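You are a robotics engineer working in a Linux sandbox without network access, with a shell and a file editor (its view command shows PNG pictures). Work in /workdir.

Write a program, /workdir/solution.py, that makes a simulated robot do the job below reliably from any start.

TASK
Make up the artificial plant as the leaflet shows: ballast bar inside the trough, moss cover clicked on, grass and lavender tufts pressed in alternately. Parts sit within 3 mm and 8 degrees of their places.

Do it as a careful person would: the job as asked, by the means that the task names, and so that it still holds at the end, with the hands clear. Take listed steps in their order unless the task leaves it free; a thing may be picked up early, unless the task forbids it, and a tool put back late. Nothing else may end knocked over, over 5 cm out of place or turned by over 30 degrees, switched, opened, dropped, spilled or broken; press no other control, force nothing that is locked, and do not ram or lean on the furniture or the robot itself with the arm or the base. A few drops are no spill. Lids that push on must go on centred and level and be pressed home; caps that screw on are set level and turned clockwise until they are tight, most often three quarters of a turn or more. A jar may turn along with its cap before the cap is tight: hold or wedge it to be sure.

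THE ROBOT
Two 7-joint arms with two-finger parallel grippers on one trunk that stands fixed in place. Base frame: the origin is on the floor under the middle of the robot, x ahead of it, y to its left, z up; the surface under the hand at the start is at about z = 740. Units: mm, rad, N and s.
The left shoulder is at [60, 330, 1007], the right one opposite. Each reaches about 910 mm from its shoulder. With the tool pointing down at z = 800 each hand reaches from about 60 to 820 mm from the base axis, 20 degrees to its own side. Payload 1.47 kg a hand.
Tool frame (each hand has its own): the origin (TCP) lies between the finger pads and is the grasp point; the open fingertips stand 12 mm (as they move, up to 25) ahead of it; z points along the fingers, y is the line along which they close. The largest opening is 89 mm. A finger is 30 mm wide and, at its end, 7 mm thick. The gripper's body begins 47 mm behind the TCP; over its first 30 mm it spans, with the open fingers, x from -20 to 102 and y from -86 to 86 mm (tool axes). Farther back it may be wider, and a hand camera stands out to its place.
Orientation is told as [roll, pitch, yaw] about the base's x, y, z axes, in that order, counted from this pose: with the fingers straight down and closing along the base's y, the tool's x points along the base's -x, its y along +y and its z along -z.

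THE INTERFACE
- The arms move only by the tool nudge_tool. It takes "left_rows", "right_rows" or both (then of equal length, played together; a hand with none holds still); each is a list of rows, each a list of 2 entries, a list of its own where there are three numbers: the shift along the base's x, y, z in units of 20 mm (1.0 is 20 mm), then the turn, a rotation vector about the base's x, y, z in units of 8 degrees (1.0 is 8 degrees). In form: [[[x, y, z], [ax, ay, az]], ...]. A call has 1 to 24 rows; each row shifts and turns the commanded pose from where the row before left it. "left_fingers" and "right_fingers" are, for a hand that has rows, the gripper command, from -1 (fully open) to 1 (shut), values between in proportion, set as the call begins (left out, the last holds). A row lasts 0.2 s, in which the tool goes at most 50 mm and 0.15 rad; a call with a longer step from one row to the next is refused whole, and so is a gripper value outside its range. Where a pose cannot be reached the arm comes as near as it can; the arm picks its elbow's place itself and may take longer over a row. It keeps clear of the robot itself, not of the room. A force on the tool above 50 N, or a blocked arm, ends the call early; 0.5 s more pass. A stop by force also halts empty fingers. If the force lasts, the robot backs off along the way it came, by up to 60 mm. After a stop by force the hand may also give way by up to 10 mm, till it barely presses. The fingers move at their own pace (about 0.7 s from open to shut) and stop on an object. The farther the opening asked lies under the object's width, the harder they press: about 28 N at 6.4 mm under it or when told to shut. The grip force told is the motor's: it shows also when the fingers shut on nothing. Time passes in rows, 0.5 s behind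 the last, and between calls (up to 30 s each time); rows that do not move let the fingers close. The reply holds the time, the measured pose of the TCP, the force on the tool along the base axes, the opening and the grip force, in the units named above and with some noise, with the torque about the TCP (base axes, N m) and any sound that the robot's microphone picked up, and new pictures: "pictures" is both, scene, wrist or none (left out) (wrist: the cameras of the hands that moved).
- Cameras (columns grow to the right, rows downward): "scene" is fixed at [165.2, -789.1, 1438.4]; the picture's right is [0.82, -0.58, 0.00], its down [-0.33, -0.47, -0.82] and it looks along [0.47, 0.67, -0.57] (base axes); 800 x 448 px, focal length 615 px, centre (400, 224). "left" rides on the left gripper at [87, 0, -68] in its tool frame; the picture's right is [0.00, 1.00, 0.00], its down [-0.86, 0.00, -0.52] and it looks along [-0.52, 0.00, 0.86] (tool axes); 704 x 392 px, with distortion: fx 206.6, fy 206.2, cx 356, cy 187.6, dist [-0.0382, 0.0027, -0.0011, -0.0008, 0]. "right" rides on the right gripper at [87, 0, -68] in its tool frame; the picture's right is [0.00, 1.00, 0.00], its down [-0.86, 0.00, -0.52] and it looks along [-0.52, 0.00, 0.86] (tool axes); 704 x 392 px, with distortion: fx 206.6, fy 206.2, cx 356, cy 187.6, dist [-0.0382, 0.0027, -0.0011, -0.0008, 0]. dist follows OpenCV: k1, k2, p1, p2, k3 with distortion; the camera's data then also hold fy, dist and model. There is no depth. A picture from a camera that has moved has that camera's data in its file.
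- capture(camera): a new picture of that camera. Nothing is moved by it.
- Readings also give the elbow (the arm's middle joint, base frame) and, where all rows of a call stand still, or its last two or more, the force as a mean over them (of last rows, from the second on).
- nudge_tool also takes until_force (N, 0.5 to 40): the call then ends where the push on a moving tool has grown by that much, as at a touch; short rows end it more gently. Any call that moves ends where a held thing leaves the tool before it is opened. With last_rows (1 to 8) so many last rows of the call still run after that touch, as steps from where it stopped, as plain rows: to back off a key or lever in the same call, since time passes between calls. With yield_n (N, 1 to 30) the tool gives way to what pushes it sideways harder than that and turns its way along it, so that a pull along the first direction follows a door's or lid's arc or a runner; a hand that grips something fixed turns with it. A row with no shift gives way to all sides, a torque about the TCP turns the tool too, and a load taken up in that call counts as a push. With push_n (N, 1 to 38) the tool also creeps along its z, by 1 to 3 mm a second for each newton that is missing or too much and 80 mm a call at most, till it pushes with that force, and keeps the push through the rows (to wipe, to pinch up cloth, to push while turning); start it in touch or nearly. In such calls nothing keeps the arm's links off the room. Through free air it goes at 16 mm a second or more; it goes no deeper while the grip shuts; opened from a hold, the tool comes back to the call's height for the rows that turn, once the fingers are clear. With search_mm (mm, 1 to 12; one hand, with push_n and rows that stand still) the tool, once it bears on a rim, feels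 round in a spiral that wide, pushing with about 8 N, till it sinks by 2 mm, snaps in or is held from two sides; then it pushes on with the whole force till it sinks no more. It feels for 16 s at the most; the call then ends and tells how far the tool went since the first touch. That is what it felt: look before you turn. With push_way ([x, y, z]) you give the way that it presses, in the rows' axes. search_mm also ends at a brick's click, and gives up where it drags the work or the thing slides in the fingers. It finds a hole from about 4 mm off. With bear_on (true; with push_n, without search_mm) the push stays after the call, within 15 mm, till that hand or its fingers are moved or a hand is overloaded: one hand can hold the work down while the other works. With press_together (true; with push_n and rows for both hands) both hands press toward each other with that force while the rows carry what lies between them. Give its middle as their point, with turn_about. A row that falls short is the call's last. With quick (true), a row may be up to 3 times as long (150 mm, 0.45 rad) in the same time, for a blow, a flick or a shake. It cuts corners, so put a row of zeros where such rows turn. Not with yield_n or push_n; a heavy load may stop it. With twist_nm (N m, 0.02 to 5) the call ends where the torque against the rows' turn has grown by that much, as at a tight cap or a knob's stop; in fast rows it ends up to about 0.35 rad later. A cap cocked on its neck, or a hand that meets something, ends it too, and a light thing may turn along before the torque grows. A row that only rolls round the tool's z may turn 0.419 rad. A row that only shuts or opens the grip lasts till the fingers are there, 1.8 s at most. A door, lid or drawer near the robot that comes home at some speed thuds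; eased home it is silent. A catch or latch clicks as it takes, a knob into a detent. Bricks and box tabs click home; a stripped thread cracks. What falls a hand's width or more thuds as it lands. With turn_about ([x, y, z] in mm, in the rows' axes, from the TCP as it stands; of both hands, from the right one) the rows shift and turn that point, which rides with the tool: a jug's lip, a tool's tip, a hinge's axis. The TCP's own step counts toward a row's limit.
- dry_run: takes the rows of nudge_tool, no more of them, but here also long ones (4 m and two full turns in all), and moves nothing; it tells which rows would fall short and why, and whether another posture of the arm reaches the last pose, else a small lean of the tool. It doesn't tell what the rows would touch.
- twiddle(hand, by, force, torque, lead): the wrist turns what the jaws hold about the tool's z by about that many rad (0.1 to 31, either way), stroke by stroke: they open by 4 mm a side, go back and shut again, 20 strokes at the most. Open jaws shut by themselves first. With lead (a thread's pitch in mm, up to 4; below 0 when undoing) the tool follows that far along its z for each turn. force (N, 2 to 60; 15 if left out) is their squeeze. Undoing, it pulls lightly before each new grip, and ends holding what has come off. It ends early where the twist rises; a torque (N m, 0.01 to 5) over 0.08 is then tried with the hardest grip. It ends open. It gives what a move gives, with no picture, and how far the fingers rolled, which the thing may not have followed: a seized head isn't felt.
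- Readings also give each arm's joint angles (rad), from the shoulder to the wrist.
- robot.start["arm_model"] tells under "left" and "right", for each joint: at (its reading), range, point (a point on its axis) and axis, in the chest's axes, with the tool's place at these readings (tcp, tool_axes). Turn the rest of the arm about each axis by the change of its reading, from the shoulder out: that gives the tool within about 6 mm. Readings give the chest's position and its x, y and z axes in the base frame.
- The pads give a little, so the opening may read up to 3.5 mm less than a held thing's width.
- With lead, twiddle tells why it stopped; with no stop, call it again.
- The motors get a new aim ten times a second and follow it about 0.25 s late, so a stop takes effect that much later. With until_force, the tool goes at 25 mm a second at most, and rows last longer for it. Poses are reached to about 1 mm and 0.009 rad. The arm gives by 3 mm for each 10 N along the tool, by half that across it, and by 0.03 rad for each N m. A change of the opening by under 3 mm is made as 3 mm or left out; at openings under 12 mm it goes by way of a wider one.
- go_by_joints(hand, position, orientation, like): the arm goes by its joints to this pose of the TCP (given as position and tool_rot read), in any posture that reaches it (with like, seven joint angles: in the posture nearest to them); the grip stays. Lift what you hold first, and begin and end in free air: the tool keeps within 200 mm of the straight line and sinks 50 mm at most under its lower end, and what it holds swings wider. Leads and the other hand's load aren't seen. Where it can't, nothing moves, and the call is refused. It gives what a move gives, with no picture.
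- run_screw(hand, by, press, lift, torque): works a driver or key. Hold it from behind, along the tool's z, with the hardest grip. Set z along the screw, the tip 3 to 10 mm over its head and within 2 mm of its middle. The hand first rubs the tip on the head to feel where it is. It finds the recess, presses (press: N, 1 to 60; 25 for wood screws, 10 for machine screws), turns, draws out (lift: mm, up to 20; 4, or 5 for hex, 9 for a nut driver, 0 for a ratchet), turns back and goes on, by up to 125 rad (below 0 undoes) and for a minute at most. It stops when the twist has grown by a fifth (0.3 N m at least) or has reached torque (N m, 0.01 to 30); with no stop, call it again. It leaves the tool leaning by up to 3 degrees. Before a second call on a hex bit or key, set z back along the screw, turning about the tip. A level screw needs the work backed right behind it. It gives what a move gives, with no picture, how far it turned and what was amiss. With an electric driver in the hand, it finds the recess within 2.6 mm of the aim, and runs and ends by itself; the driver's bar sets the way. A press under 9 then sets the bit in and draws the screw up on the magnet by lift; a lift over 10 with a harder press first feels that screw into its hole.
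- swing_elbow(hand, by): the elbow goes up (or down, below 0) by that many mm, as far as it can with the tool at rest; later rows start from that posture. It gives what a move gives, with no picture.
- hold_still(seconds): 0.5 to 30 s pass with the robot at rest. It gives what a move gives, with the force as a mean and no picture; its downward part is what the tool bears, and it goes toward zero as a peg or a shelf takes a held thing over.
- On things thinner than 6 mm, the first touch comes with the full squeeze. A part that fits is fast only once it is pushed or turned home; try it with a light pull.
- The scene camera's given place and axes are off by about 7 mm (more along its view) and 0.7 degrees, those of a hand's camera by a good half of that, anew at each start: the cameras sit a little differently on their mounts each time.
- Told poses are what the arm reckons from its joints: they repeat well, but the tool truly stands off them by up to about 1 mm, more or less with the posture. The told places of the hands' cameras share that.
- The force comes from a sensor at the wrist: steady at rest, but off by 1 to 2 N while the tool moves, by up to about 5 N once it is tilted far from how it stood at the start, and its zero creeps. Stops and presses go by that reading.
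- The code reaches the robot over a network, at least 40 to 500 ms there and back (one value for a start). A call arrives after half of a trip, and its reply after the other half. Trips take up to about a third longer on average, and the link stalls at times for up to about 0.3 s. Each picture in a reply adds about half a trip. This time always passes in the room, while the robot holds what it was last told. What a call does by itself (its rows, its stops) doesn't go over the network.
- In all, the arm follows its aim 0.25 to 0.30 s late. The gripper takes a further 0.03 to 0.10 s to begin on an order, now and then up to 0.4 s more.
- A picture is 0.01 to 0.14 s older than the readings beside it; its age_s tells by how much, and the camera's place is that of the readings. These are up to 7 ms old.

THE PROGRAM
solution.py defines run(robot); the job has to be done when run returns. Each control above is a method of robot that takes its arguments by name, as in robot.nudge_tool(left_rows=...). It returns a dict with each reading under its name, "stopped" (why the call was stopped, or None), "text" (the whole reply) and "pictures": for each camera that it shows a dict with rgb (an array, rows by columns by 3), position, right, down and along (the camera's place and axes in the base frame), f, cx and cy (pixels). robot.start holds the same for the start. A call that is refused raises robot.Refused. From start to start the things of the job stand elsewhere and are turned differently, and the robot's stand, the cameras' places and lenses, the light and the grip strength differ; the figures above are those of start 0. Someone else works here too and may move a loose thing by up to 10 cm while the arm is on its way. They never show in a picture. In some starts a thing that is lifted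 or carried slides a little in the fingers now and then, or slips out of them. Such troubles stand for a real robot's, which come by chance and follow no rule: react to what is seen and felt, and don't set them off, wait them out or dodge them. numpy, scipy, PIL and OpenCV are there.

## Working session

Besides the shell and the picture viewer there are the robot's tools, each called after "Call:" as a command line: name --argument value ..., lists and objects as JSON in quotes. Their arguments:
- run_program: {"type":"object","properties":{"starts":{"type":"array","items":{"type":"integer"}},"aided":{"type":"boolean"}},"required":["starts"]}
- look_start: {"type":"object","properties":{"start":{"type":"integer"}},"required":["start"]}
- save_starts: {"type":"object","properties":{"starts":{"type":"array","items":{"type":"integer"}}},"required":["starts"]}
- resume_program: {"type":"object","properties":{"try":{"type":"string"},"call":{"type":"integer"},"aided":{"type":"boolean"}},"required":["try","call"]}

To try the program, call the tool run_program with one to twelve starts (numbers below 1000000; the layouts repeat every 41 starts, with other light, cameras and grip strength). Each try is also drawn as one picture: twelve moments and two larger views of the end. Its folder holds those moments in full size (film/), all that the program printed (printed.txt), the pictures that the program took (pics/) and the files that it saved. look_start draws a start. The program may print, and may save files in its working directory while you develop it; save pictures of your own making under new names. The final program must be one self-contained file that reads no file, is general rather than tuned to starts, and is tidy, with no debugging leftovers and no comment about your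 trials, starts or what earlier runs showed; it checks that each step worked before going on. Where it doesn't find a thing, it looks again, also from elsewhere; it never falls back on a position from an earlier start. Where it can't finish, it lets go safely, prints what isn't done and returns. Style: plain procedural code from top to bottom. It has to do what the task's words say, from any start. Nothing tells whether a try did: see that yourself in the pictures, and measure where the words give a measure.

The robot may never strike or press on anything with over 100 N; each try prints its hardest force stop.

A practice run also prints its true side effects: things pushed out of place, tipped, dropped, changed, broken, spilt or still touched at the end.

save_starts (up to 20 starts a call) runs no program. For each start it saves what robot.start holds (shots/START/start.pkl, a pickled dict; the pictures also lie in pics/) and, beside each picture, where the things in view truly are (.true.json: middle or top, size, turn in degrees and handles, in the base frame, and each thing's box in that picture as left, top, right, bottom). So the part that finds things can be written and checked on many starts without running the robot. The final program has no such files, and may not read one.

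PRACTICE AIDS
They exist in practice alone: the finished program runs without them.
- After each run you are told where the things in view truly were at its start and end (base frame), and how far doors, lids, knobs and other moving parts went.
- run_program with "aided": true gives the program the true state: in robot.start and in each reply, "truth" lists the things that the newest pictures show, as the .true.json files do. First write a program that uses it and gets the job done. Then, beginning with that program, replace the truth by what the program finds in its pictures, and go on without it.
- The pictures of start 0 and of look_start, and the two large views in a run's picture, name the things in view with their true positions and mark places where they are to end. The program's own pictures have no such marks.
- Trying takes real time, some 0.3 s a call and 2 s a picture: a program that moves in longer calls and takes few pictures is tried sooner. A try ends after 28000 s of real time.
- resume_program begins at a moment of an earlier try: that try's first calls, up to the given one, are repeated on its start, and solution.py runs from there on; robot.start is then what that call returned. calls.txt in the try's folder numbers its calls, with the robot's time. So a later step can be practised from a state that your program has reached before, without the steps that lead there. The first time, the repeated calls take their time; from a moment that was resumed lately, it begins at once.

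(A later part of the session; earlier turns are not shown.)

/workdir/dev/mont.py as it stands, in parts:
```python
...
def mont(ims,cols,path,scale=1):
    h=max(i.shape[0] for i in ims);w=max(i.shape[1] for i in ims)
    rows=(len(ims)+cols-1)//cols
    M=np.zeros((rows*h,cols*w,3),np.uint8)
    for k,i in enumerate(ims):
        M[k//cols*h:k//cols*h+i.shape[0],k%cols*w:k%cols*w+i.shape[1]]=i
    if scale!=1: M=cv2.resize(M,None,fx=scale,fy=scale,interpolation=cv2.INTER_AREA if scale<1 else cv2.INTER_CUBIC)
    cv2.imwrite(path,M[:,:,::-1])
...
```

View /workdir/runs/024_start103/film.png

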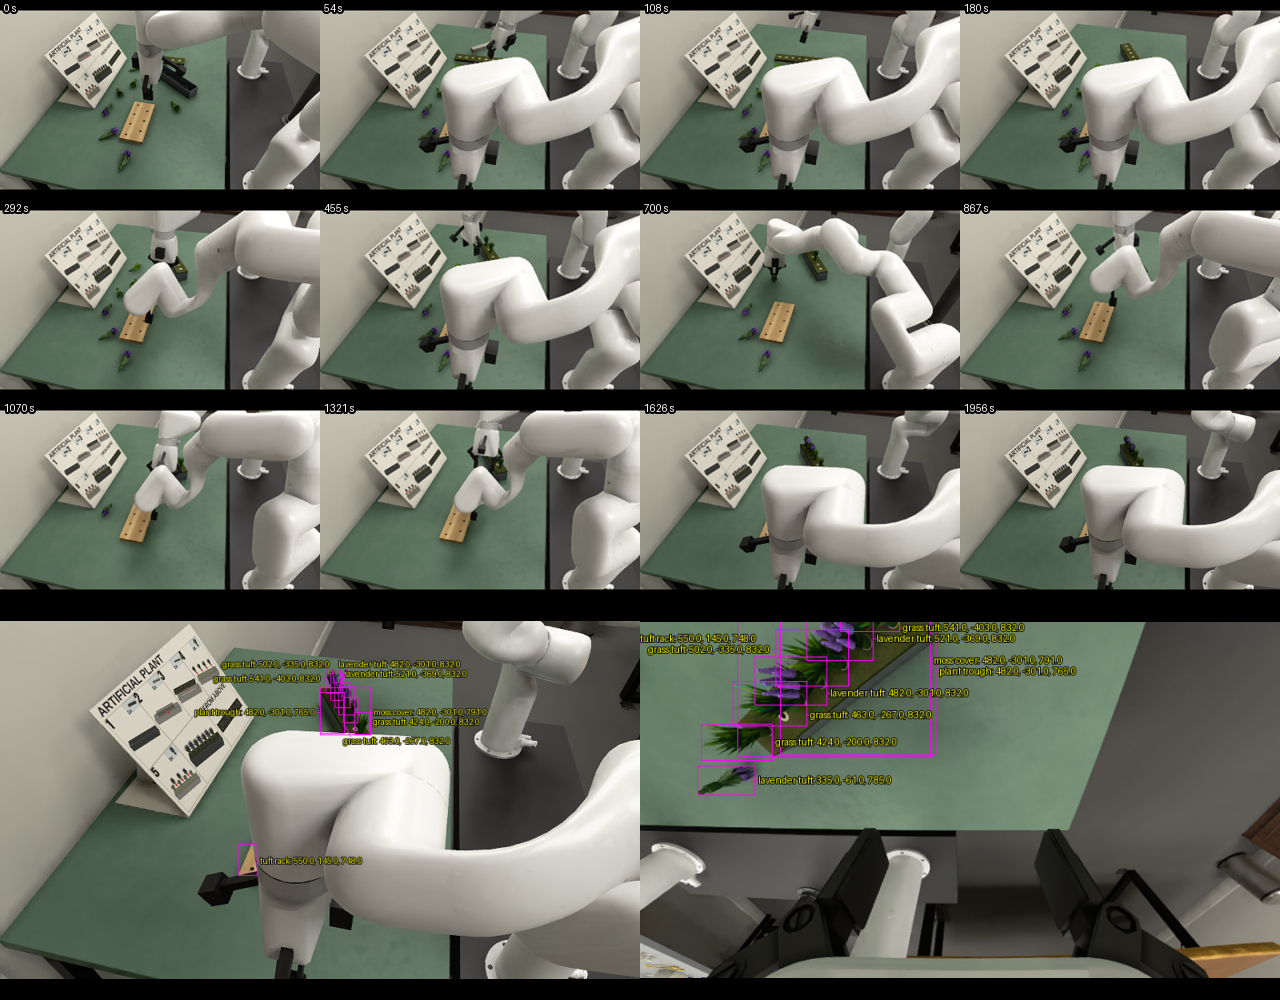

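```bash
cd /workdir && sed -n 80,200p runs/024_start103/notes.txt | cut -c1-330
```

```text
576 peg fit [array([1. , 0.7, 0.2, 0.1]), array([ 0.1,  0.1, -0.3, -1.9]), array([0.8, 0.8, 0.7, 0.9]), array([-0.6, -0.5, -0.6,  0.9])] [-2.22  0.37]
576 inspect [-0.42  2.24 64.6 ] [-1.66  1.26 19.63] 3 None
584 socket 4 [-0.13  0.19  0.  ] [4, 5, 6] 0.03
591 feel [ 0.43 -0.64  0.  ] [ 0.14 -1.47  1.23]
593   pushed [-0.09 -1.32  9.14]
596 press 17 ['heard: snap'] [ 463.2 -268.4  854. ] [-4.3, -0.6, 16.9]
602 STEP plant (6,) 0
602 chosen <g [665.6 -78.8 760.7] h-155 s-9 q0.56> left True 3.40 34
616 examine <g [645.7 -90.2 754. ] h90 s11 q1.55>
633 grasp left grass 14.10 [-0.79  0.44 -0.02]
636 stopped stopped in row 1 (left hand): the held thing left the tool; the commanded p 0.00 [ 642.1 -112.5  800.5]
636 Setback: the grass slipped out of the left hand
672 box <planter [ 483.1 -304.4  799.5] h120.2> 0.77
672 box <rack [550.8 145.9 757. ] h90.0> 1.00
672 survey <leaflet [832.6 -96.  871.7] h90.0> <planter [ 480.2 -301.6  799.5] h119.9> <rack [550.8 145.9 757. ] h90.0> <l [547.3 341.  751.9] h-100 s9 q0.67> <l [646.5 242.3 752.3] h-135 s10 q0.60> <g [ 645.4 -108.8  751.8] h111 s9 q0.44> <l [704.6 112.3 757. ] h92 s14 q0.32> <g [ 538.5 -403.   832. ] h0 s90 q0.00> <g [ 499.6 -
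672 STEP plant (6,) 1
672 chosen <g [ 645.4 -108.8  751.8] h111 s9 q0.44> left True 22.37 34
684 examine <g [ 645.1 -105.7  753.6] h110 s11 q1.56>
699 grasp left grass 14.10 [0.21 0.65 0.39]
702 stopped stopped in row 5 (left hand): the held thing left the tool; the commanded p 0.00 [ 629.8 -107.8  827.8]
702 Setback: the grass slipped out of the left hand
739 box <planter [ 480.5 -301.7  799.5] h119.8> 0.83
739 box <rack [550.6 146.7 757. ] h90.0> 1.00
739 survey <leaflet [ 832.6 -100.   871.7] h90.0> <planter [ 480.2 -301.5  799.5] h119.6> <rack [550.6 146.7 757. ] h90.0> <l [545.6 342.8 751.9] h-95 s10 q0.64> <l [649.7 242.2 752. ] h-138 s9 q0.58> <g [ 669.2 -177.4  752.1] h117 s9 q0.44> <l [704.3 111.2 752. ] h88 s10 q0.40> <g [ 538.1 -403.2  832. ] h0 s90 q0.00> <g [ 499.5
739 STEP plant (6,) 2
739 chosen <g [ 669.2 -177.4  752.1] h117 s9 q0.44> right False 0.13 52
750 examine <g [ 668.6 -174.9  753.9] h114 s11 q1.57>
766 grasp right grass 32.50 [-0.64 -0.23  0.91]
776 put down right <g [500.4 -80.7 753. ] h120 s11 q1.57> 0.11
782 chosen <g [500.4 -80.7 753.3] h120 s11 q1.00> left True 1.48 34
794 examine <g [505.6 -78.2 753.8] h121 s11 q1.48>
808 grasp left grass 14.10 [0.36 0.42 0.53]
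829 offered [474.6  38.7 845.8] -9.67 -9.09 <g [473.3  11.3 858.7] h-92 s65 q0.49> None
842 received 67.00 31.50 [2.6, -0.5, -0.5]
872 peg fit [array([ 0.1, -0.2, -0. , -0. ]), array([-0.1,  0. ,  0.2, -0.5]), array([-0.4, -0.2,  2.3,  0.1]), array([-0. ,  0.1,  0.2,  0.2])] [-0.77  3.01]
872 inspect [ 1.22 -0.83 62.33] [ 0.11 -0.11 17.35] 3 None
880 socket 6 [0.07 1.36 0.  ] [6] 0.01
886 feel [ 0.19 -0.9  -0.02] [-0.11  0.07 -2.65]
889   pushed [ 0.2  -0.83  6.63]
891 press 17 ['heard: snap'] [ 422.3 -200.1  854.4] [-4.5, 0.3, 17.2]
897 STEP plant (1,) 0
897 chosen <l [545.6 342.8 751.9] h-95 s10 q0.64> left True 1.35 34
909 examine <l [545.7 340.6 753. ] h-98 s11 q1.71> <l [646.9 242.  751.9] h-135 s10 q0.67>
923 grasp left lavender 14.10 [-0.26  0.47  1.29]
942 offered [474.6  40.  845.5] -10.19 -12.72 <l [473.4  10.7 861.3] h-93 s68 q0.47> None
956 received 67.00 31.90 [2.8, -0.6, -0.3]
985 peg fit [array([-0.2, -0.2, -0.2,  0. ]), array([-0.1,  0. ,  0.5, 23. ]), array([ 0.1, -0.5,  2. , -1.4]), array([ 0.4,  0.1,  1.9, -0. ])] [-0.32  4.84]
985 inspect [ 3.31 -1.63 65.53] [ 1.37 -0.56 20.59] 3 None
995 socket 1 [-0.12 -1.75  0.  ] [1, 3] 0.06
1006 feel [ 0.16 -0.86 -0.03] [ 0.25 -1.57  7.  ]
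1008 press 17 ['heard: snap'] [ 521.6 -369.   856.5] [-4.6, -0.6, 17.5]
1014 STEP plant (3,) 0
1014 chosen <l [646.9 242.  751.9] h-135 s10 q0.67> left True 1.39 34
1026 examine <l [648.  240.9 753. ] h-137 s11 q1.68> <l [704.8 107.6 752.7] h86 s9 q0.56>
1041 grasp left lavender 13.70 [ 0.21 -0.16  0.54]
1059 offered [474.9  39.5 844.7] -10.30 -12.33 <l [474.  12. 859.] h-93 s67 q0.37> None
1072 received 67.00 31.90 [1.5, -0.2, -0.7]
1102 peg fit [array([-0. , -0.3, -0.1,  0. ]), array([-0.1,  0. ,  2.8, -0.1]), array([-0.1, -0.4,  2. ,  9.5]), array([ 0. ,  0. ,  2.3, -0.6])] [-0.52  3.48]
1102 inspect [ 1.28 -2.14 63.18] [-0.8  -0.83 18.25] 3 None
1111 socket 3 [-0.1   0.13  0.  ] [3, 5] 0.06
1122 feel [ 0.12 -0.96 -0.03] [ 0.59 -1.99  7.24]
1124 press 17 ['heard: snap'] [ 483.5 -303.   853.9] [-5.0, -1.6, 16.4]
1130 STEP plant (5,) 0
1130 chosen <l [704.8 107.6 752.7] h86 s9 q0.56> left True 1.52 34
1144 examine <l [707.  112.4 754.8] h86 s9 q1.79>
1158 grasp left lavender 14.40 [-0.14 -0.32 -0.35]
1178 offered [475.2  38.7 846. ] -9.95 -13.42 <l [474.3  12.5 861.7] h-94 s69 q0.48> None
1191 received 68.00 31.50 [1.6, -0.4, -0.5]
1221 peg fit [array([-0.5,  0.2, -1.9, -0.1]), array([ 0.7,  0.4,  0. , -0. ]), array([-1.7, -0.3, -0.8,  2.4]), array([-1.3,  2.6,  4.1, -0.3])] [-0.54  4.43]
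1221 inspect [ 4.43  5.3  36.22] [-9.96 -0.52 -6.01] 2 None
1221 Setback: the tuft does not sit well in the right hand
1238 put down right <l [449.6 -36.6 777.7] h120 s55 q0.48> -4.12
1271 box <planter [ 480.8 -301.1  799.5] h119.1> 0.69
1271 box <rack [550.4 146.4 757. ] h89.9> 1.00
1271 survey <leaflet [ 832.6 -104.   871.7] h90.0> <planter [ 480.2 -299.3  799.5] h119.6> <rack [550.4 146.4 757. ] h89.9> <l [433.3 -19.9 751.9] h120 s9 q0.56> <g [ 538. -401.  832.] h0 s90 q0.00> <g [ 499.5 -333.2  832. ] h0 s90 q0.00> <g [ 461.  -265.4  832. ] h0 s90 q0.00> <g [ 422.5 -197.5  832. ] h0 s90 q0.00> <l [ 518.7 
1271 STEP plant (5,) 1
1271 chosen <l [433.3 -19.9 751.9] h120 s9 q0.56> left True 1.49 34
1281 examine <l [434.7 -20.  753.2] h121 s11 q1.80>
1295 grasp left lavender 14.10 [ 0.92 -0.85 -0.13]
1314 offered [476.6  39.5 844.5] -9.91 -11.00 <l [475.3  13.5 858.7] h-92 s66 q0.39> None
1327 received 69.00 31.90 [2.7, -0.1, -0.7]
1358 peg fit [array([ 0. , -0.1,  0.1, -0. ]), array([-0.1, -0. ,  0.1,  2.6]), array([-0.1, -0.2,  2.5, -0.3]), array([ 0.4, -0. ,  2.2,  0.4])] [-0.46  2.84]
1358 inspect [ 1.71 -0.66 67.45] [-0.11 -0.59 22.49] 3 None
1364 stopped stopped in row 7 (right hand): the held thing left the tool; the commanded  0.00 [437.8 -79.6 962.9]
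1364 Setback: the lavender slipped out of the right hand
1395 box <planter [ 484.3 -304.   799.5] h120.2> 0.75
1395 box <rack [551. 146. 757.] h90.0> 1.00
1395 survey <leaflet [832.6 -96.  871.7] h90.0> <planter [ 482.  -301.3  799.5] h120.3> <rack [551. 146. 757.] h90.0> <l [440.   -5.3 752.2] h97 s9 q0.35> <g [ 541.  -402.4  832. ] h0 s90 q0.00> <g [ 501.7 -335.   832. ] h0 s90 q0.00> <g [ 462.4 -267.6  832. ] h0 s90 q0.00> <g [ 423.1 -200.2  832. ] h0 s90 q0.00> <l [ 521.4 -368
1395 STEP plant (5,) 2
1395 chosen <l [440.   -5.3 752.2] h97 s9 q0.35> left True 1.47 34
1404 examine <l [440.3 -10.3 752.9] h96 s11 q1.82>
1419 grasp left lavender 14.10 [-0.05 -0.3   1.06]
1438 offered [474.5  40.1 845.2] -9.96 -9.02 <l [473.2  11.5 861.1] h-93 s64 q0.46> None
1452 received 67.00 31.50 [2.5, -0.9, -0.8]
1481 peg fit [array([ 0.4, -0.3, -0.9, -0.1]), array([-2.3,  0.4, -0. ,  0. ]), array([  2.6,  -0.6,  -0.2, -31.5]), array([-0.9,  0.6,  0.3,  5.8])] [-2.13 10.53]
1481 inspect [-4.17  3.08 77.8 ] [-4.3   2.02 32.81] 3 None
1490 socket 5 [0.43 0.69 0.  ] [5] 0.01
1502 Setback: the lavender does not find its seat
1522 put down right <l [425.6 -25.2 782.8] h-150 s70 q0.59> -4.91
1551 box <planter [ 483.  -304.1  799.5] h119.7> 0.78
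1551 box <rack [550.5 146.6 757. ] h90.0> 1.00
1551 survey <leaflet [ 832.6 -100.   871.7] h90.0> <planter [ 481.5 -301.4  799.5] h119.7> <rack [550.5 146.6 757. ] h90.0> <g [ 539.5 -403.   832. ] h0 s90 q0.00> <g [ 500.8 -335.2  832. ] h0 s90 q0.00> <g [ 462.2 -267.5  832. ] h0 s90 q0.00> <g [ 423.6 -199.7  832. ] h0 s90 q0.00> <l [ 520.1 -369.1  832. ] h0 s90 q0.00> <l [ 4
1551 STEP plant (5,) 3
1551 Setback: no lavender tuft is to be seen
1587 box <planter [ 481.  -301.9  799.5] h119.1> 0.71
1587 box <rack [550.3 145.9 757. ] h90.0> 1.00
1587 survey <leaflet [ 832.6 -100.   871.7] h90.0> <planter [ 482.4 -301.   799.5] h120.5> <rack [550.3 145.9 757. ] h90.0> <g [ 541.8 -401.9  832. ] h0 s90 q0.00> <g [ 502.2 -334.6  832. ] h0 s90 q0.00> <g [ 462.6 -267.4  832. ] h0 s90 q0.00> <g [ 423.1 -200.2  832. ] h0 s90 q0.00> <l [ 522.  -368.3  832. ] h0 s90 q0.00> <l [ 4
1587 STEP plant (5,) 4
1587 Setback: no lavender tuft is to be seen
1617 box <planter [ 484.2 -303.9  799.5] h120.1> 0.74
1617 box <rack [550.6 146.  757. ] h90.0> 1.00
1617 survey <leaflet [832.6 -96.  871.7] h90.0> <planter [ 473.1 -306.4  799.5] h113.1> <rack [550.6 146.  757. ] h90.0> <g [ 528.9 -391.3  815.4] h-29 s32 q0.32> <g [ 519.1 -414.   832. ] h0 s90 q0.00> <g [ 488.4 -342.3  832. ] h0 s90 q0.00> <g [ 457.7 -270.6  832. ] h0 s90 q0.00> <g [ 427.1 -198.8  832. ] h0 s90 q0.00> <l [ 50
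1617 STEP plant (5,) 5
1617 Setback: no lavender tuft is to be seen
1653 box <planter [ 483.2 -304.4  799.5] h119.6> 0.74
1653 box <rack [550.7 146.5 757. ] h89.9> 1.00
1653 survey <leaflet [ 832.6 -100.   871.7] h90.0> <planter [ 481.6 -301.4  799.5] h119.6> <rack [550.7 146.5 757. ] h89.9> <g [ 539.4 -403.1  832. ] h0 s90 q0.00> <g [ 500.9 -335.3  832. ] h0 s90 q0.00> <g [ 462.3 -267.5  832. ] h0 s90 q0.00> <g [ 423.8 -199.7  832. ] h0 s90 q0.00> <l [ 520.1 -369.2  832. ] h0 s90 q0.00> <l [ 4
1653 STEP plant (5,) 6
1653 Setback: no lavender tuft is to be seen
1691 box <planter [ 480.9 -301.8  799.5] h119.1> 0.72
1691 box <rack [550.3 146.  757. ] h90.0> 1.00
```

```bash
cd /workdir && cat src/e_tufts.py
```

```text
# ---------------------------------------------------------------- finding the tufts

KINDS = ("grass", "lavender")
PROFILE = ([0, 3, 11.9, 12, 34.5, 62, 70, 80, 90], [1.5, 3.5, 3.5, 7, 7, 16, 16, 13, 4])
LYING_SLOPE, SEATED = 10.6 * DEG, 12.5
COLLAR = [(3, 0), (8, 0)] + [(s, t) for s in (15, 20, 25, 30) for t in (-4, 0, 4)]
STEMS = [(s, t * (s - 18) / 4.5) for s in (37, 43, 49, 55) for t in (-1, 0, 1)]
HEAD = [(s, t) for s in (67, 73, 79) for t in (-9, -3, 3, 9)]
BESIDE = [(s, side * t) for side in (-1, 1) for s, t in ((-6, 2), (2, 8), (7, 8), (15, 11), (20, 11), (25, 11), (30, 11),
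                                                       (40, 17), (52, 24), (66, 26), (80, 26), (97, 7))]


def tuft_at(kind, tip, direction):
    return {"kind": kind, "origin": np.array(tip, float),
            "axes": np.roll(frame(direction, np.cross(UP, direction) + (1e-6, 0, 0)), 1, axis=1)}


def along(tuft, distance):
    return tuft["origin"] + np.multiply.outer(distance, tuft["axes"][:, 0])


def slope(tuft):
    return np.arcsin(tuft["axes"][2, 0])


def planted(numbers=None, planter=None):
    """The tufts that stand in the planter's sockets."""
    numbers = state["planted"] if numbers is None else numbers
    return [tuft_at(KINDS[number % 2], on(planter or state["things"]["planter"], SOCKETS[number] - SEATED * UP), UP)
            for number in numbers]


def tuft_scores(views, tips, directions):
    """For each guess at a tuft's place, how well the views bear it out as grass and as lavender."""
    s, t = np.array(COLLAR + STEMS + HEAD + BESIDE).T
    collar, stems, head, beside = np.split(np.arange(len(s)), np.cumsum([len(COLLAR), len(STEMS), len(HEAD)]))
    total, weight = np.zeros((2, len(tips))), np.full(len(tips), 0.25)
    for view in views:
        sight = tips + 45 * directions - camera(view)[0]
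        across = np.cross(directions, unit(sight))
        broadside = np.linalg.norm(across, axis=1)
        rows, columns, seen = pixels(view, tips[:, None] + s[:, None] * directions[:, None]
                                     + t[:, None] * (across / broadside[:, None])[:, None])
        seen &= likeness(view, "slate")[rows, columns] < 0.5
        green, blade, bloom = (likeness(view, name)[rows, columns] * seen for name in ("green", "blade", "bloom"))
        plant = np.maximum(green, bloom)
        smooth = np.minimum(green, -blade)
        stalk = smooth[:, collar].mean(axis=1) * broadside + plant[:, collar].mean(axis=1) * (1 - broadside)
        spill = (plant[:, beside] + seen[:, beside]).mean(axis=1) * broadside
        grass = (green + blade)[:, np.r_[stems, head]].mean(axis=1)
        lavender = plant[:, stems].mean(axis=1) + np.maximum(bloom, 0.3 * green - 0.7 * seen)[:, head].mean(axis=1)
        match = (0.35 + 0.65 * broadside) * (stalk + np.array([grass, lavender])) - 0.7 * spill
        nearness = (300 / np.linalg.norm(sight, axis=1)).clip(0, 2) ** 2
        total += nearness * match / 3
        weight += nearness * (0.2 + 0.8 * seen.mean(axis=1))
    return total / weight


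def resting_odds(tips, directions):
    """A small bonus for lying on the table, a malus for hanging in the air or being sunk in it."""
    s, radius = np.array([2.0, 13, 66]), np.array([2.0, 7, 16])
    points = tips[:, None] + s[:, None] * directions[:, None]
    heights = points[..., 2] - TABLE - radius * np.sqrt(1 - directions[:, 2:] ** 2)
    rise = np.maximum(heights[:, :2].min(axis=1), heights[:, 2])
    propped = np.zeros(len(tips), bool)
    for box in state["things"].values():
        propped |= (np.abs(within(box, points)[..., :2]) < np.array(SIZE[box["kind"]][:2]) / 2 + 20).all(axis=2).any(axis=1)
    askew = np.minimum(np.abs(directions[:, 2] - 0.1) - 0.45, 0.97 - directions[:, 2]).clip(0, 0.2)
    return 0.03 * np.minimum(heights.min(axis=1) + 1, 0) - np.minimum(0.02 * np.abs(rise), np.where(propped, 0.04, 1)) - askew


def best_tuft(views, heads):
    """The best match for a tuft whose head is at one of these places, and its score."""
    dice = state["dice"]
    heads = heads[dice.integers(len(heads), size=2500)]
    slopes = dice.choice(np.array([10.6, 10.6, 10.6, -10, 28, 89]) * DEG, len(heads))
    headings = dice.uniform(0, 2 * np.pi, len(heads))
    directions = np.column_stack([np.cos(slopes) * np.cos(headings), np.cos(slopes) * np.sin(headings), np.sin(slopes)])
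    middles = heads - 23 * directions
    for spread in (8, 6, 4.5, 3, 2, 1.5, 1, 0.7, 0.5):
        tips = middles - 45 * directions
        scores = tuft_scores(views, tips, directions) + resting_odds(tips, directions)
        order = np.argsort(-scores.max(axis=0))[:int(8 + 6 * spread)]
        best, kind = order[0], scores[:, order[0]].argmax()
        found = dict(tuft_at(KINDS[kind], tips[best], directions[best]), score=scores[kind, best])
        parents = np.tile(order, 16)
        jitter = dice.normal(0, spread, (2, len(parents), 3)) * (np.arange(len(parents)) >= len(order))[:, None]
        middles = middles[parents] + jitter[0] * (0.7, 0.7, 0.4)
        directions = unit(directions[parents] + jitter[1] * (0.025, 0.025, 0.015))
    return found


def find_tufts(views, middle=WORK_MIDDLE, half=WORK_HALF, most=7):
    """All the tufts that the views show in a patch of the table, the clearest first."""
    views = without(views, planted())
    places = np.vstack([ground(middle, half, z, 6).reshape(-1, 3) for z in (757, 770, 813)])
    foliage = np.maximum(evidence(views, "blade", places), evidence(views, "bloom", places))
    places, tufts = places[foliage > 0], []
    for _ in range(most + 3):
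        places = places[np.maximum(evidence(views, "blade", places), evidence(views, "bloom", places)) > 0]
        if len(places) < 3 or len(tufts) == most:
            break
        tuft = best_tuft(views, places)
        if tuft["score"] < 0.1:
            break
        tufts.append(tuft)
        views = without(views, [tuft], 0)
    return tufts


def collar_outline(tuft, eye):
    """Points on the outline of a tuft's peg and collar as seen from the eye, and the way outward from each."""
    sight = within(tuft, eye) - (15, 0, 0)
    across, axis = unit(np.cross((1, 0, 0), sight)), np.array([1.0, 0, 0])
    beyond = unit(np.cross(sight, across))
    beyond *= -np.sign(beyond[0])
    s = np.r_[np.arange(4, 8.5, 1.0), np.arange(14, 31, 1.0)]
    points = [s[:, None] * axis + side * np.interp(s, *PROFILE)[:, None] * across for side in (-1, 1)]
    outward = [np.tile(side * across, (len(s), 1)) for side in (-1, 1)]
    fan = np.array([np.cos(a) * beyond + np.sin(a) * across for a in np.linspace(-1, 1, 7)])
    return np.vstack(points + [3.3 * axis + 3.3 * fan]), np.vstack(outward + [fan])


def search(score, leeway):
    """The shift and turn, within about the leeway, that scores best; score rates many of them at once."""
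    tries = state["dice"].normal(0, 1, (800, 6)) * leeway
    for spread in (0.5, 0.3, 0.2, 0.1, 0.05, 0):
        best = tries[np.argsort(0.004 * np.sum((tries / (leeway + 1e-9)) ** 2, axis=1) - score(tries))[:25]]
        tries = np.vstack([best, np.repeat(best, 12, axis=0) + state["dice"].normal(0, spread, (300, 6)) * leeway])
    return best[0]


def settle_tuft(tuft, views, leeway, pivot, whole):
    """Moves a tuft to where the views show its peg and collar, and if whole, its leaves as well.

    It turns about the point that lies the length of pivot from its tip.
    """
    outlines = [(view, *collar_outline(tuft, camera(view)[0])) for view in views]
    hinge = np.array([pivot, 0.0, 0.0])

    def moved(local, changes):
        return on(tuft, local + changes[:, None, :3] + np.cross(changes[:, None, 3:], local - hinge))

    def score(changes):
        total = np.zeros(len(changes))
        for view, local, outward in outlines:
            image = cv2.GaussianBlur(likeness(view, "green"), (0, 0), 1.2)
            for side in (-1, 1):
                rows, columns, seen = pixels(view, moved(local + 2 * side * outward, changes))
                total -= side * (image[rows, columns] * seen).mean(axis=1) / (2 * len(views))
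        if whole:
            ends = moved(np.array([(0.0, 0, 0), (1, 0, 0)]), changes)
            total += 1.5 * tuft_scores(views, ends[:, 0], unit(ends[:, 1] - ends[:, 0]))[KINDS.index(tuft["kind"])]
        return total

    change = search(score, np.array(leeway, float))
    return dict(shifted(tuft, change + np.r_[hinge - turn(change[3:]) @ hinge, 0, 0, 0]), score=score(change[None])[0])


def silhouette(views, tuft):
    """A function that rates guesses near a tuft's place by how much of the plant's colour they cover in the views."""
    sights, middle = [], along(tuft, 30.0)
    for view in views:
        eye = camera(view)[0]
        plane = middle + ground((0, 0), (75, 75), 0, 2.5).reshape(-1, 3) @ frame(middle - eye, (1, 2, 3)).T
        rows, columns, seen = pixels(view, plane)
        sights.append((eye, unit(plane[seen] - eye).T, likeness(view, tuft["kind"])[rows, columns][seen]))

    def score(tips, directions):
        total = np.zeros(len(tips))
        for eye, rays, colour in sights:
            start = tips - eye
            start_ray, axis_ray, start_axis = start @ rays, directions @ rays, np.sum(start * directions, axis=1)[:, None]
            s = ((start_ray * axis_ray - start_axis) / (1.001 - axis_ray ** 2)).clip(3, 63)
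            squared = np.sum(start ** 2, axis=1)[:, None] + s * (2 * start_axis + s) - (start_ray + s * axis_ray) ** 2
            total += (0.5 + (1.1 * np.interp(s, *PROFILE) - np.sqrt(np.abs(squared))) / 4).clip(0, 1) @ colour
        return total / (280 * len(views))

    return score


def trace_peg(view, tuft):
    """Pixels on the middle line of a tuft's peg and collar, and the pixel of its tip (or None)."""
    green, axis = likeness(view, "green"), tuft["axes"][:, 0]
    across = unit(np.cross(axis, along(tuft, 15.0) - camera(view)[0]))
    steps, middle = np.arange(-52, 53) / 4, []
    for s in np.arange(3.0, 28, 2):
        points = along(tuft, s) + np.outer(steps, across)
        runs = ndimage.label(sample(green, project(view, points)) > 0)[0]
        run = runs == runs[len(runs) // 2 - 8:len(runs) // 2 + 9].max()
        if runs[run][0] and not (run[0] or run[-1]) and 4 < np.ptp(steps[run]) < 17:
            middle.append(project(view, points[run].mean(axis=0)))
    spots = project(view, along(tuft, 9 - np.arange(100) / 4))
    inside = sample(green, spots) > 0
    return np.reshape(middle, (-1, 2)), spots[inside.argmin()] if inside[0] and not inside.all() else None


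def peg_misfit(view, tuft, trace, extra=0):
    """By how many pixels a trace lies off the tuft's middle line, and its end off the tuft's rounded tip."""
    middle, tip = trace
    ball, collar = project(view, along(tuft, np.array([3.5, 30])), extra)
    ahead = unit(ball - collar)
    radius = 3.2 * view["lens"][0] / np.linalg.norm(along(tuft, 3.5) - camera(view)[0])
    return np.r_[(middle - ball) @ (-ahead[1], ahead[0]), [] if tip is None else [2 * ((tip - ball) @ ahead - radius)]]


def fit_peg(tuft, own, views):
    """Moves a held tuft to where its own hand's camera and the other hand's show its peg and collar.

    The other camera may be off a little. The result carries the number of views that "agree" with it.
    """
    scale, change = np.array([4, 3, 3, 0, 0.1, 0.1, 2, 2, 0, 0, 0, 0]), np.zeros(12)

    def misfits(values):
        moved = shifted(tuft, (values * scale)[:6])
        return [peg_misfit(view, moved, trace, 0 if view is own else (values * scale)[6:])
                for view, trace in zip([own] + views, traces)]

    for _ in range(3):
        traces = [trace_peg(view, shifted(tuft, (change * scale)[:6])) for view in [own] + views]
        change = least_squares(lambda values: np.concatenate(misfits(values) + [0.3 * values]), change,
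                               loss="soft_l1", f_scale=0.4).x
    agree = sum(len(misfit) > 7 and np.median(np.abs(misfit)) < 1.5 for misfit in misfits(change)[1:])
    note("peg fit", [np.round(m, 1)[[0, len(m) // 2, -2, -1]] for m in misfits(change) if len(m) > 2], (change * scale)[6:8])  # DEBUG
    return dict(shifted(tuft, (change * scale)[:6]), agree=agree)
```

```bash
cd /workdir && cat src/c_see.py
```

```text
# ---------------------------------------------------------------- pictures

# A colour is (log red/green, log blue/green, log green), each counted from the table's own.
# It belongs to a class where every row (three weights and an offset) comes out above zero.
COLOURS = {
    "table": [(25, 0, 0, 2), (-25, 0, 0, 2), (0, 18, 0, 2), (0, -18, 0, 2)],
    "slate": [(7, 7, 0, -0.95), (0, 20, 0, 0), (-12, 12, -2.4, 0.4), (0, -12, 0, 4.8)],
    "shade": [(0, 0, -3, -3.15), (0, 12, 0, 1), (0, -12, 0, 4.8)],
    "bar": [(10, 0, 0, -1), (0, 20, 0, 1.4), (12, -12, 2.4, -0.2)],
    "cover": [(20, 0, 0, -0.8), (-25, 0, 0, 6.3), (3, -5, 0, -1)],
    "margin": [(10, 0, 0, -1), (0, 20, 0, 1.4), (0, 0, 5, 0.5)],
    "rack": [(7, 0, 0, -1.5), (0, -15, 0, 0.3)],
    "green": [(-20, 0, 0, 1.5), (0, -7, 0, -1)],
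    "blade": [(-20, 0, 0, 1.5), (0, -4, 0, -2.2)],
    "bloom": [(10, 0, 0, -1.5), (0, 8, 0, -2.6)],
}
MIXTURES = {"trough": ("slate", "shade"), "filled": ("slate", "bar"), "planter": ("trough", "cover", "lavender"),
            "grass": ("green",), "lavender": ("green", "bloom")}
OWN_FINGERS = np.array([(0, 392), (110, 290), (205, 222), (250, 207), (304, 207), (296, 310), (416, 310),
                        (408, 207), (462, 207), (507, 222), (602, 290), (704, 392)])


def study(hand, picture):
    """Turns a hand camera's picture into a view: its place, its lens and its colours."""
    light = np.log(cv2.GaussianBlur(picture["rgb"].astype(np.float32), (0, 0), 0.7) + 6)
    view = {"hand": hand, "eye": np.array(picture["position"], float),
            "axes": np.array([picture["right"], picture["down"], picture["along"]], float).T,
            "lens": (picture["f"], picture["fy"], picture["cx"], picture["cy"], *picture["dist"]),
            "tint": np.dstack([light[..., 0] - light[..., 1], light[..., 2] - light[..., 1], light[..., 1]]),
            "hidden": cv2.fillPoly(np.zeros(light.shape[:2], np.uint8), [OWN_FINGERS], 1), "classes": {}}
    if hand not in state["table"]:
        rows, columns, seen = pixels(view, ground(np.array([550.0, 0.0]), (200, 450), TABLE, 10))
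        state["table"][hand] = np.median(view["tint"][rows[seen], columns[seen]], axis=0)
    view["tint"] -= state["table"][hand]
    return view


def snapshot(hand):
    play(hand, [], rest=1)
    state["aim"][hand] = pose(hand)
    return study(hand, state["robot"].capture(camera=hand)["pictures"][hand])


def look(hand, past_load=True):
    """A view in which the leaflet's pictures, and unless told otherwise what the hand holds, count as hidden."""
    view = snapshot(hand)
    if "leaflet" in state["things"]:
        blot(view, body(state["things"]["leaflet"]))
    if past_load and state["held"][hand]:
        blot(view, body(absolute(state["held"][hand], *pose(hand))), 5)
    return view


def camera(view, extra=0):
    """The camera's place and axes, corrected for how it really sits on its mount."""
    mount = state["mount"][view["hand"]] + extra
    return view["eye"] + view["axes"] @ mount[:3], view["axes"] @ turn(mount[3:])


def project(view, points, extra=0):
    eye, axes = camera(view, extra)
    fx, fy, cx, cy, k1, k2, p1, p2, k3 = view["lens"]
    local = (points - eye) @ axes
    depth = np.maximum(local[..., 2], 1.0)
    x, y = local[..., 0] / depth, local[..., 1] / depth
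    r = np.minimum(x * x + y * y, 6)
    scale = 1 + r * (k1 + r * (k2 + r * k3))
    return np.stack([cx + fx * (x * scale + 2 * p1 * x * y + p2 * (r + 2 * x * x)),
                     cy + fy * (y * scale + 2 * p2 * x * y + p1 * (r + 2 * y * y))], axis=-1)


def pixels(view, points):
    """Row and column of each point, and whether the view shows that place."""
    height, width = view["hidden"].shape
    spot = np.rint(project(view, points)).astype(int)
    rows, columns = spot[..., 1].clip(0, height - 1), spot[..., 0].clip(0, width - 1)
    return rows, columns, (rows == spot[..., 1]) & (columns == spot[..., 0]) & (view["hidden"][rows, columns] == 0)


def sample(image, spots):
    return ndimage.map_coordinates(image, [spots[..., 1], spots[..., 0]], order=1, mode="nearest")


def likeness(view, colour):
    """From -1 to 1 for each pixel: how well it fits a class of colour."""
    if colour in MIXTURES:
        return np.max([likeness(view, part) for part in MIXTURES[colour]], axis=0)
    if colour not in view["classes"]:
        tests = np.array(COLOURS[colour], np.float32)
        view["classes"][colour] = (view["tint"] @ tests[:, :3].T + tests[:, 3]).min(axis=2).clip(-1, 1)
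    return view["classes"][colour]


def blot(view, points, margin=2):
    """Marks what these points cover in the view as hidden."""
    eye, axes = camera(view)
    points = points[unit(points - eye) @ axes[:, 2] > 0.4]
    if len(points):
        hull = cv2.convexHull(np.rint(project(view, points)).astype(np.int32))
        cv2.fillConvexPoly(view["hidden"], hull, 1)
        cv2.polylines(view["hidden"], [hull], True, 1, 2 * margin + 1)


def without(views, things, margin=2):
    """Copies of the views in which these things count as hidden."""
    views = [dict(view, hidden=view["hidden"].copy()) for view in views]
    for view, thing in itertools.product(views, things):
        blot(view, body(thing), margin)
    return views


def ground(middle, half, z, step):
    x, y = (middle[k] + np.arange(-half[k], half[k] + step / 2, step) for k in (0, 1))
    return np.stack(np.broadcast_arrays(x[:, None], y[None, :], float(z)), axis=-1)


def evidence(views, colour, points):
    """How well each point fits a class of colour, as a mean over the views that show it."""
    total, count = np.zeros((2, *points.shape[:-1]))
    for view in views:
        rows, columns, seen = pixels(view, points)
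        total += likeness(view, colour)[rows, columns] * seen
        count += seen
    return total / np.maximum(count, 1)


# ---------------------------------------------------------------- finding the box-shaped things

# A thing has a kind, an origin and axes whose x runs along it. The origin of a box is the middle
# of its top, that of a tuft the tip of its peg. The planter is the trough with its cover on; the
# margin is the white strip at the foot of the leaflet.
SIZE = {"trough": (292, 58, 50), "bar": (200, 30, 28), "cover": (292, 58, 9.5), "planter": (292, 58, 59.5),
        "rack": (210, 96, 17), "margin": (420, 24, 5), "leaflet": (440, 305, 40)}
TOP = {"trough": 790.0, "bar": 768.0, "cover": 757.0, "planter": 799.5, "rack": 757.0, "margin": 745.0}
WORK_MIDDLE, WORK_HALF = np.array([580.0, 0.0]), (380, 720)


def on(thing, local):
    return thing["origin"] + np.asarray(local, float) @ thing["axes"].T


def within(thing, points):
    return (points - thing["origin"]) @ thing["axes"]


def shifted(thing, change):
    """The thing after a shift and a turn along and about its own axes."""
    return dict(thing, origin=on(thing, change[:3]), axes=thing["axes"] @ turn(change[3:]))


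def lattice(spans, spacing):
    ticks = [np.linspace(low, high, 2 + int((high - low) / spacing)) for low, high in spans]
    return np.stack(np.meshgrid(*ticks), axis=-1).reshape(-1, 3)


def body(thing):
    """Points all over a thing, a tuft's leaves included."""
    if thing["kind"] in KINDS:
        return on(thing, [(s, r * np.cos(a), r * np.sin(a)) for a in np.arange(8) * np.pi / 4
                          for s, r in ((0, 4), (12, 8), (32, 9), (55, 22), (80, 23), (92, 12))])
    length, width, depth = SIZE[thing["kind"]]
    return on(thing, lattice([(-length / 2, length / 2), (-width / 2, width / 2), (-depth, 0)], 30))


def apart(a, b):
    """How far the ends of one place of a box are from those of another, either way round."""
    ends = [(-SIZE[a["kind"]][0] / 2, 0, 0), (SIZE[a["kind"]][0] / 2, 0, 0)]
    return min(np.linalg.norm((on(a, ends) - on(b, order))[:, :2], axis=1).max() for order in (ends, ends[::-1]))


def spot_boxes(kind, views, middle, half, z):
    """The best few matches for a rectangle of this kind's size and colour at a height."""
    step, (length, width, _) = 4, SIZE[kind]
    points = ground(middle, half, z, step)
    plan = evidence(views, "filled" if kind == "trough" else kind, points).astype(np.float32)
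    offsets = ground((0, 0), [step * (length // 2 // step + 8)] * 2, 0, step)
    turns, matches, found = [frame(UP, level(heading)) for heading in np.arange(0, 180, 3) * DEG], [], []
    for axes in turns:
        beyond = (np.abs(offsets @ axes)[..., :2] - (length / 2, width / 2)).max(axis=2)
        inside, around = np.clip(0.5 - beyond / step, 0, 1), (beyond > 6) & (beyond < 22)
        matches.append(cv2.filter2D(plan, -1, np.float32(inside / inside.sum() - around / around.sum()),
                                    borderType=cv2.BORDER_CONSTANT))
    matches = np.array(matches)
    while len(found) < 3 and matches.max() > 0.8:
        k, i, j = np.unravel_index(matches.argmax(), matches.shape)
        found.append({"kind": kind, "origin": points[i, j], "axes": turns[k]})
        matches[:, np.linalg.norm(points - points[i, j], axis=2) < length / 2] = 0
    return found


def box_outline(thing, eye):
    """Points on the edges that bound the box as seen from the eye, and the way outward from each."""
    half = np.array(SIZE[thing["kind"]]) / 2
    middle = np.array([0, 0, -half[2]])
    sight = within(thing, eye) - middle
    points, outward = [], []
    for along, a, b in ((0, 1, 2), (1, 2, 0), (2, 0, 1)):
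        for side_a, side_b in ((-1, -1), (-1, 1), (1, -1), (1, 1)):
            if (side_a * sight[a] > half[a]) != (side_b * sight[b] > half[b]):
                run = np.arange(3 - half[along], half[along] - 2, 5 if along == 0 else 1.5)
                edge = np.zeros((len(run), 3))
                edge[:, along], edge[:, a], edge[:, b] = run, side_a * half[a], side_b * half[b]
                normal = unit(np.cross(np.eye(3)[along], edge[0] - sight))
                points.append(edge + middle)
                outward.append(np.tile(normal * np.sign(normal @ edge[0]), (len(run), 1)))
    return np.vstack(points), np.vstack(outward)


def fit_box(box, views, colour, leeway, blurs=(4, 2, 1, 0.7)):
    """Moves a box till its outline lies on the border of its colour in all the views.

    leeway tells how far it may be off along and about its own axes. The result carries the share
    of its outline that was found, as "fit".
    """
    leeway = np.array(leeway, float)
    free, change = leeway > 0, np.zeros(6)
    for blur in blurs:
        now, edges, shown, found = shifted(box, change), [], 0, 0
        for view in views:
            eye = camera(view)[0]
            local, outward = box_outline(now, eye)
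            pixel = np.linalg.norm(on(now, local) - eye, axis=1)[:, None] / view["lens"][0]
            doubt = 0 if state["mount"][view["hand"]].any() else 3
            reach = outward * (pixel * (1.5 + blur) + doubt)
            inner, outer = (pixels(view, on(now, local + side * reach)) for side in (-1, 1))
            image, seen = likeness(view, colour), inner[2] & outer[2]
            clear = seen & (image[inner[:2]] > 0) & (image[outer[:2]] < 0)
            shown, found = shown + seen.sum(), found + clear.sum()
            edges.append((view, cv2.GaussianBlur(image, (0, 0), blur), local[clear if blur < 2 else seen]))

        def misfit(values):
            change[free] = values * leeway[free]
            moved = shifted(box, change)
            return np.concatenate([sample(image, project(view, on(moved, local))) for view, image, local in edges]
                                  + [0.5 * values])

        misfit(least_squares(misfit, change[free] / leeway[free], loss="soft_l1", f_scale=0.4, max_nfev=25).x)
    return dict(shifted(box, change), fit=found / max(shown, 40))


def askew(box):
    """Tells whether a box lies on something else than the table."""
    return np.abs(body(box)[:, 2].max() - TOP[box["kind"]]) > 7


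def find_box(kind, views, middle=WORK_MIDDLE, half=WORK_HALF):
    """Finds a box in a patch of the table, and keeps its ends the way round they were.

    The bar and the cover may have fallen, so they are also looked for on top of other things.
    """
    before, loose, found = state["things"].get(kind), kind in ("bar", "cover"), [(0.45, None)]
    for lift in (0, 20, 45) if loose else (0,):
        for rank, box in enumerate(spot_boxes(kind, views, middle, half, TOP[kind] + lift)):
            if before and box["axes"][:, 0] @ before["axes"][:, 0] < 0:
                box["axes"] = box["axes"] @ turn(np.pi * UP)
            if not lift:
                clear = without(views, planted(planter=box)) if kind == "planter" else views
                flat = fit_box(box, clear, kind, (10, 10, 0, 0, 0, 0.1))
                note("box", show(flat), flat["fit"])  # DEBUG
                if flat["fit"] > (0.9 if loose else 0.55):
                    return flat
                found.append((flat["fit"] - 0.1 * rank, flat))
            if loose:
                free = fit_box(box, views, kind, (10, 10, 15, 0.1, 0.15, 0.1), (6, 4, 2, 1, 0.7))
                note("box askew", lift, show(free), free["axes"][:, 2], free["fit"])  # DEBUG
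                if askew(free) and body(free)[:, 2].min() > TABLE - 8:
                    found.append((free["fit"] - 0.1 * rank - 0.12, free))
    return max(found, key=lambda option: option[0])[1]


def find_leaflet(views):
    """The leaflet as a slab that leans back from the line on which it stands, or None."""
    strips = spot_boxes("margin", views, np.array([820.0, 0.0]), (200, 560), TOP["margin"])
    if not strips:
        return None
    strip = strips[0]
    back = strip["axes"][:, 1] * np.sign(strip["axes"][0, 1])
    middle = at_height(strip["origin"] - 14 * back, TABLE) + 148 * (0.89 * UP + 0.45 * back)
    return {"kind": "leaflet", "origin": middle, "axes": frame(0.45 * UP - 0.89 * back, strip["axes"][:, 0])}
```

```bash
cd /workdir && ls runs/024_start103 | head -40; ls runs/024_start103/pics | wc -l; grep -n "capture" runs/024_start103/calls.txt | awk '{print NR": "$0}' | sed -n '95,150p' | cut -c1-120; cat dev/mont.py
```

```text
calls.txt
film
film.png
keep_01_offered.pkl
keep_02_inspect.pkl
keep_03_offered.pkl
keep_04_inspect.pkl
keep_05_offered.pkl
keep_06_inspect.pkl
keep_07_offered.pkl
keep_08_inspect.pkl
notes.txt
pics
printed.txt
solution.py
366
95: 559:559 1111.3 s capture
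96: 571:571 1141.0 s capture
97: 574:574 1144.3 s capture
98: 587:587 1173.9 s capture
99: 590:590 1178.0 s capture
100: 604:604 1209.3 s capture
101: 607:607 1213.8 s capture
102: 610:610 1218.2 s capture
103: 612:612 1219.7 s capture
104: 627:627 1251.8 s capture
105: 630:630 1255.3 s capture
106: 634:634 1264.2 s capture
107: 637:637 1267.9 s capture
108: 641:641 1277.9 s capture
109: 644:644 1281.2 s capture
110: 656:656 1310.5 s capture
111: 659:659 1314.7 s capture
112: 673:673 1345.2 s capture
113: 676:676 1349.9 s capture
114: 679:679 1354.6 s capture
115: 681:681 1356.1 s capture
116: 695:695 1380.8 s capture
117: 698:698 1384.5 s capture
118: 702:702 1389.5 s capture
119: 705:705 1392.8 s capture
120: 709:709 1401.4 s capture
121: 712:712 1404.6 s capture
122: 725:725 1434.5 s capture
123: 728:728 1438.8 s capture
124: 742:742 1469.5 s capture
125: 745:745 1474.1 s capture
126: 748:748 1478.5 s capture
127: 750:750 1480.0 s capture
128: 755:755 1490.2 s capture
129: 773:773 1534.8 s capture
130: 776:776 1538.5 s capture
131: 780:780 1544.6 s capture
132: 783:783 1548.4 s capture
133: 795:795 1569.6 s capture
134: 798:798 1573.0 s capture
135: 802:802 1580.2 s capture
136: 805:805 1583.5 s capture
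137: 817:817 1602.6 s capture
138: 820:820 1606.1 s capture
139: 824:824 1611.4 s capture
140: 827:827 1614.9 s capture
141: 839:839 1635.1 s capture
142: 842:842 1638.7 s capture
143: 846:846 1646.4 s capture
144: 849:849 1649.9 s capture
145: 861:861 1671.3 s capture
146: 864:864 1674.9 s capture
147: 868:868 1683.0 s capture
148: 871:871 1686.7 s capture
149: 875:875 1696.2 s capture
150: 878:878 1700.0 s capture
import pickle,sys,numpy as np,cv2
def mont(ims,cols,path,scale=1):
    h=max(i.shape[0] for i in ims);w=max(i.shape[1] for i in ims)
    rows=(len(ims)+cols-1)//cols
    M=np.zeros((rows*h,cols*w,3),np.uint8)
    for k,i in enumerate(ims):
        M[k//cols*h:k//cols*h+i.shape[0],k%cols*w:k%cols*w+i.shape[1]]=i
    if scale!=1: M=cv2.resize(M,None,fx=scale,fy=scale,interpolation=cv2.INTER_AREA if scale<1 else cv2.INTER_CUBIC)
    cv2.imwrite(path,M[:,:,::-1])
if __name__=='__main__':
    ims=[pickle.load(open(f'shots/{s}/start.pkl','rb'))['pictures']['scene']['rgb'] for s in range(20)]
    mont(ims,4,'dev/m_scene.png',0.6)
    ims=[pickle.load(open(f'shots/{s}/start.pkl','rb'))['pictures']['left']['rgb'] for s in range(20)]
    mont(ims,4,'dev/m_left.png',0.7)
```

```bash
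cd /workdir && ls runs/024_start103/pics | sed -n '195,262p' | grep png | tr '\n' ' '; sed -n '750,772p' runs/024_start103/calls.txt | cut -c1-200; cat > dev/pics.py <<'E'
import sys,glob,cv2,numpy as np
sys.path.insert(0,'dev')
from mont import mont
d=sys.argv[1]; fs=sorted(glob.glob(f'runs/{d}/pics/*.png'))
caps=[l for l in open(f'runs/{d}/calls.txt') if 'capture' in l]
off=len(fs)-len(caps)
ims=[]
for a in sys.argv[3:]:
    k=int(a); f=fs[k-1+off]; im=cv2.imread(f)[:,:,::-1].copy()
    cv2.putText(im,f'{k} {caps[k-1].strip()} {f.split("/")[-1]}',(5,20),0,0.6,(255,255,0),2); ims.append(im)
mont(ims,int(sys.argv[2]),'dev/a.png')
E
python3 dev/pics.py 024_start103 2 100 101 102 103 124 125 126 127 128
```

```text
485_left.png 489_left.png 491_right.png 496_right.png 509_left.png 512_left.png 525_right.png 528_right.png 543_left.png 546_left.png 549_left.png 551_right.png 556_right.png 569_left.png 572_left.png 584_right.png 587_right.png 602_left.png 605_left.png 608_left.png 610_right.png 615_right.png 628_left.png 631_left.png 644_right.png 647_right.png 662_left.png 665_left.png 668_left.png 670_right.png 686_left.png 689_left.png 693_right.png 696_right.png 750 1480.0 s capture
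751 1481.4 s nudge_tool
752 1485.6 s nudge_tool
753 1488.9 s nudge_tool
754 1489.9 s nudge_tool
755 1490.2 s capture
756 1492.5 s nudge_tool
757 1497.2 s nudge_tool
758 1501.6 s nudge_tool
759 1503.5 s nudge_tool
760 1505.0 s nudge_tool
761 1506.2 s nudge_tool
762 1507.3 s nudge_tool
763 1511.9 s nudge_tool
764 1517.6 s nudge_tool
765 1519.5 s nudge_tool
766 1522.3 s nudge_tool
767 1524.4 s nudge_tool
768 1526.4 s nudge_tool
769 1528.1 s nudge_tool
770 1531.3 s nudge_tool
771 1533.4 s nudge_tool
772 1534.4 s nudge_tool
```

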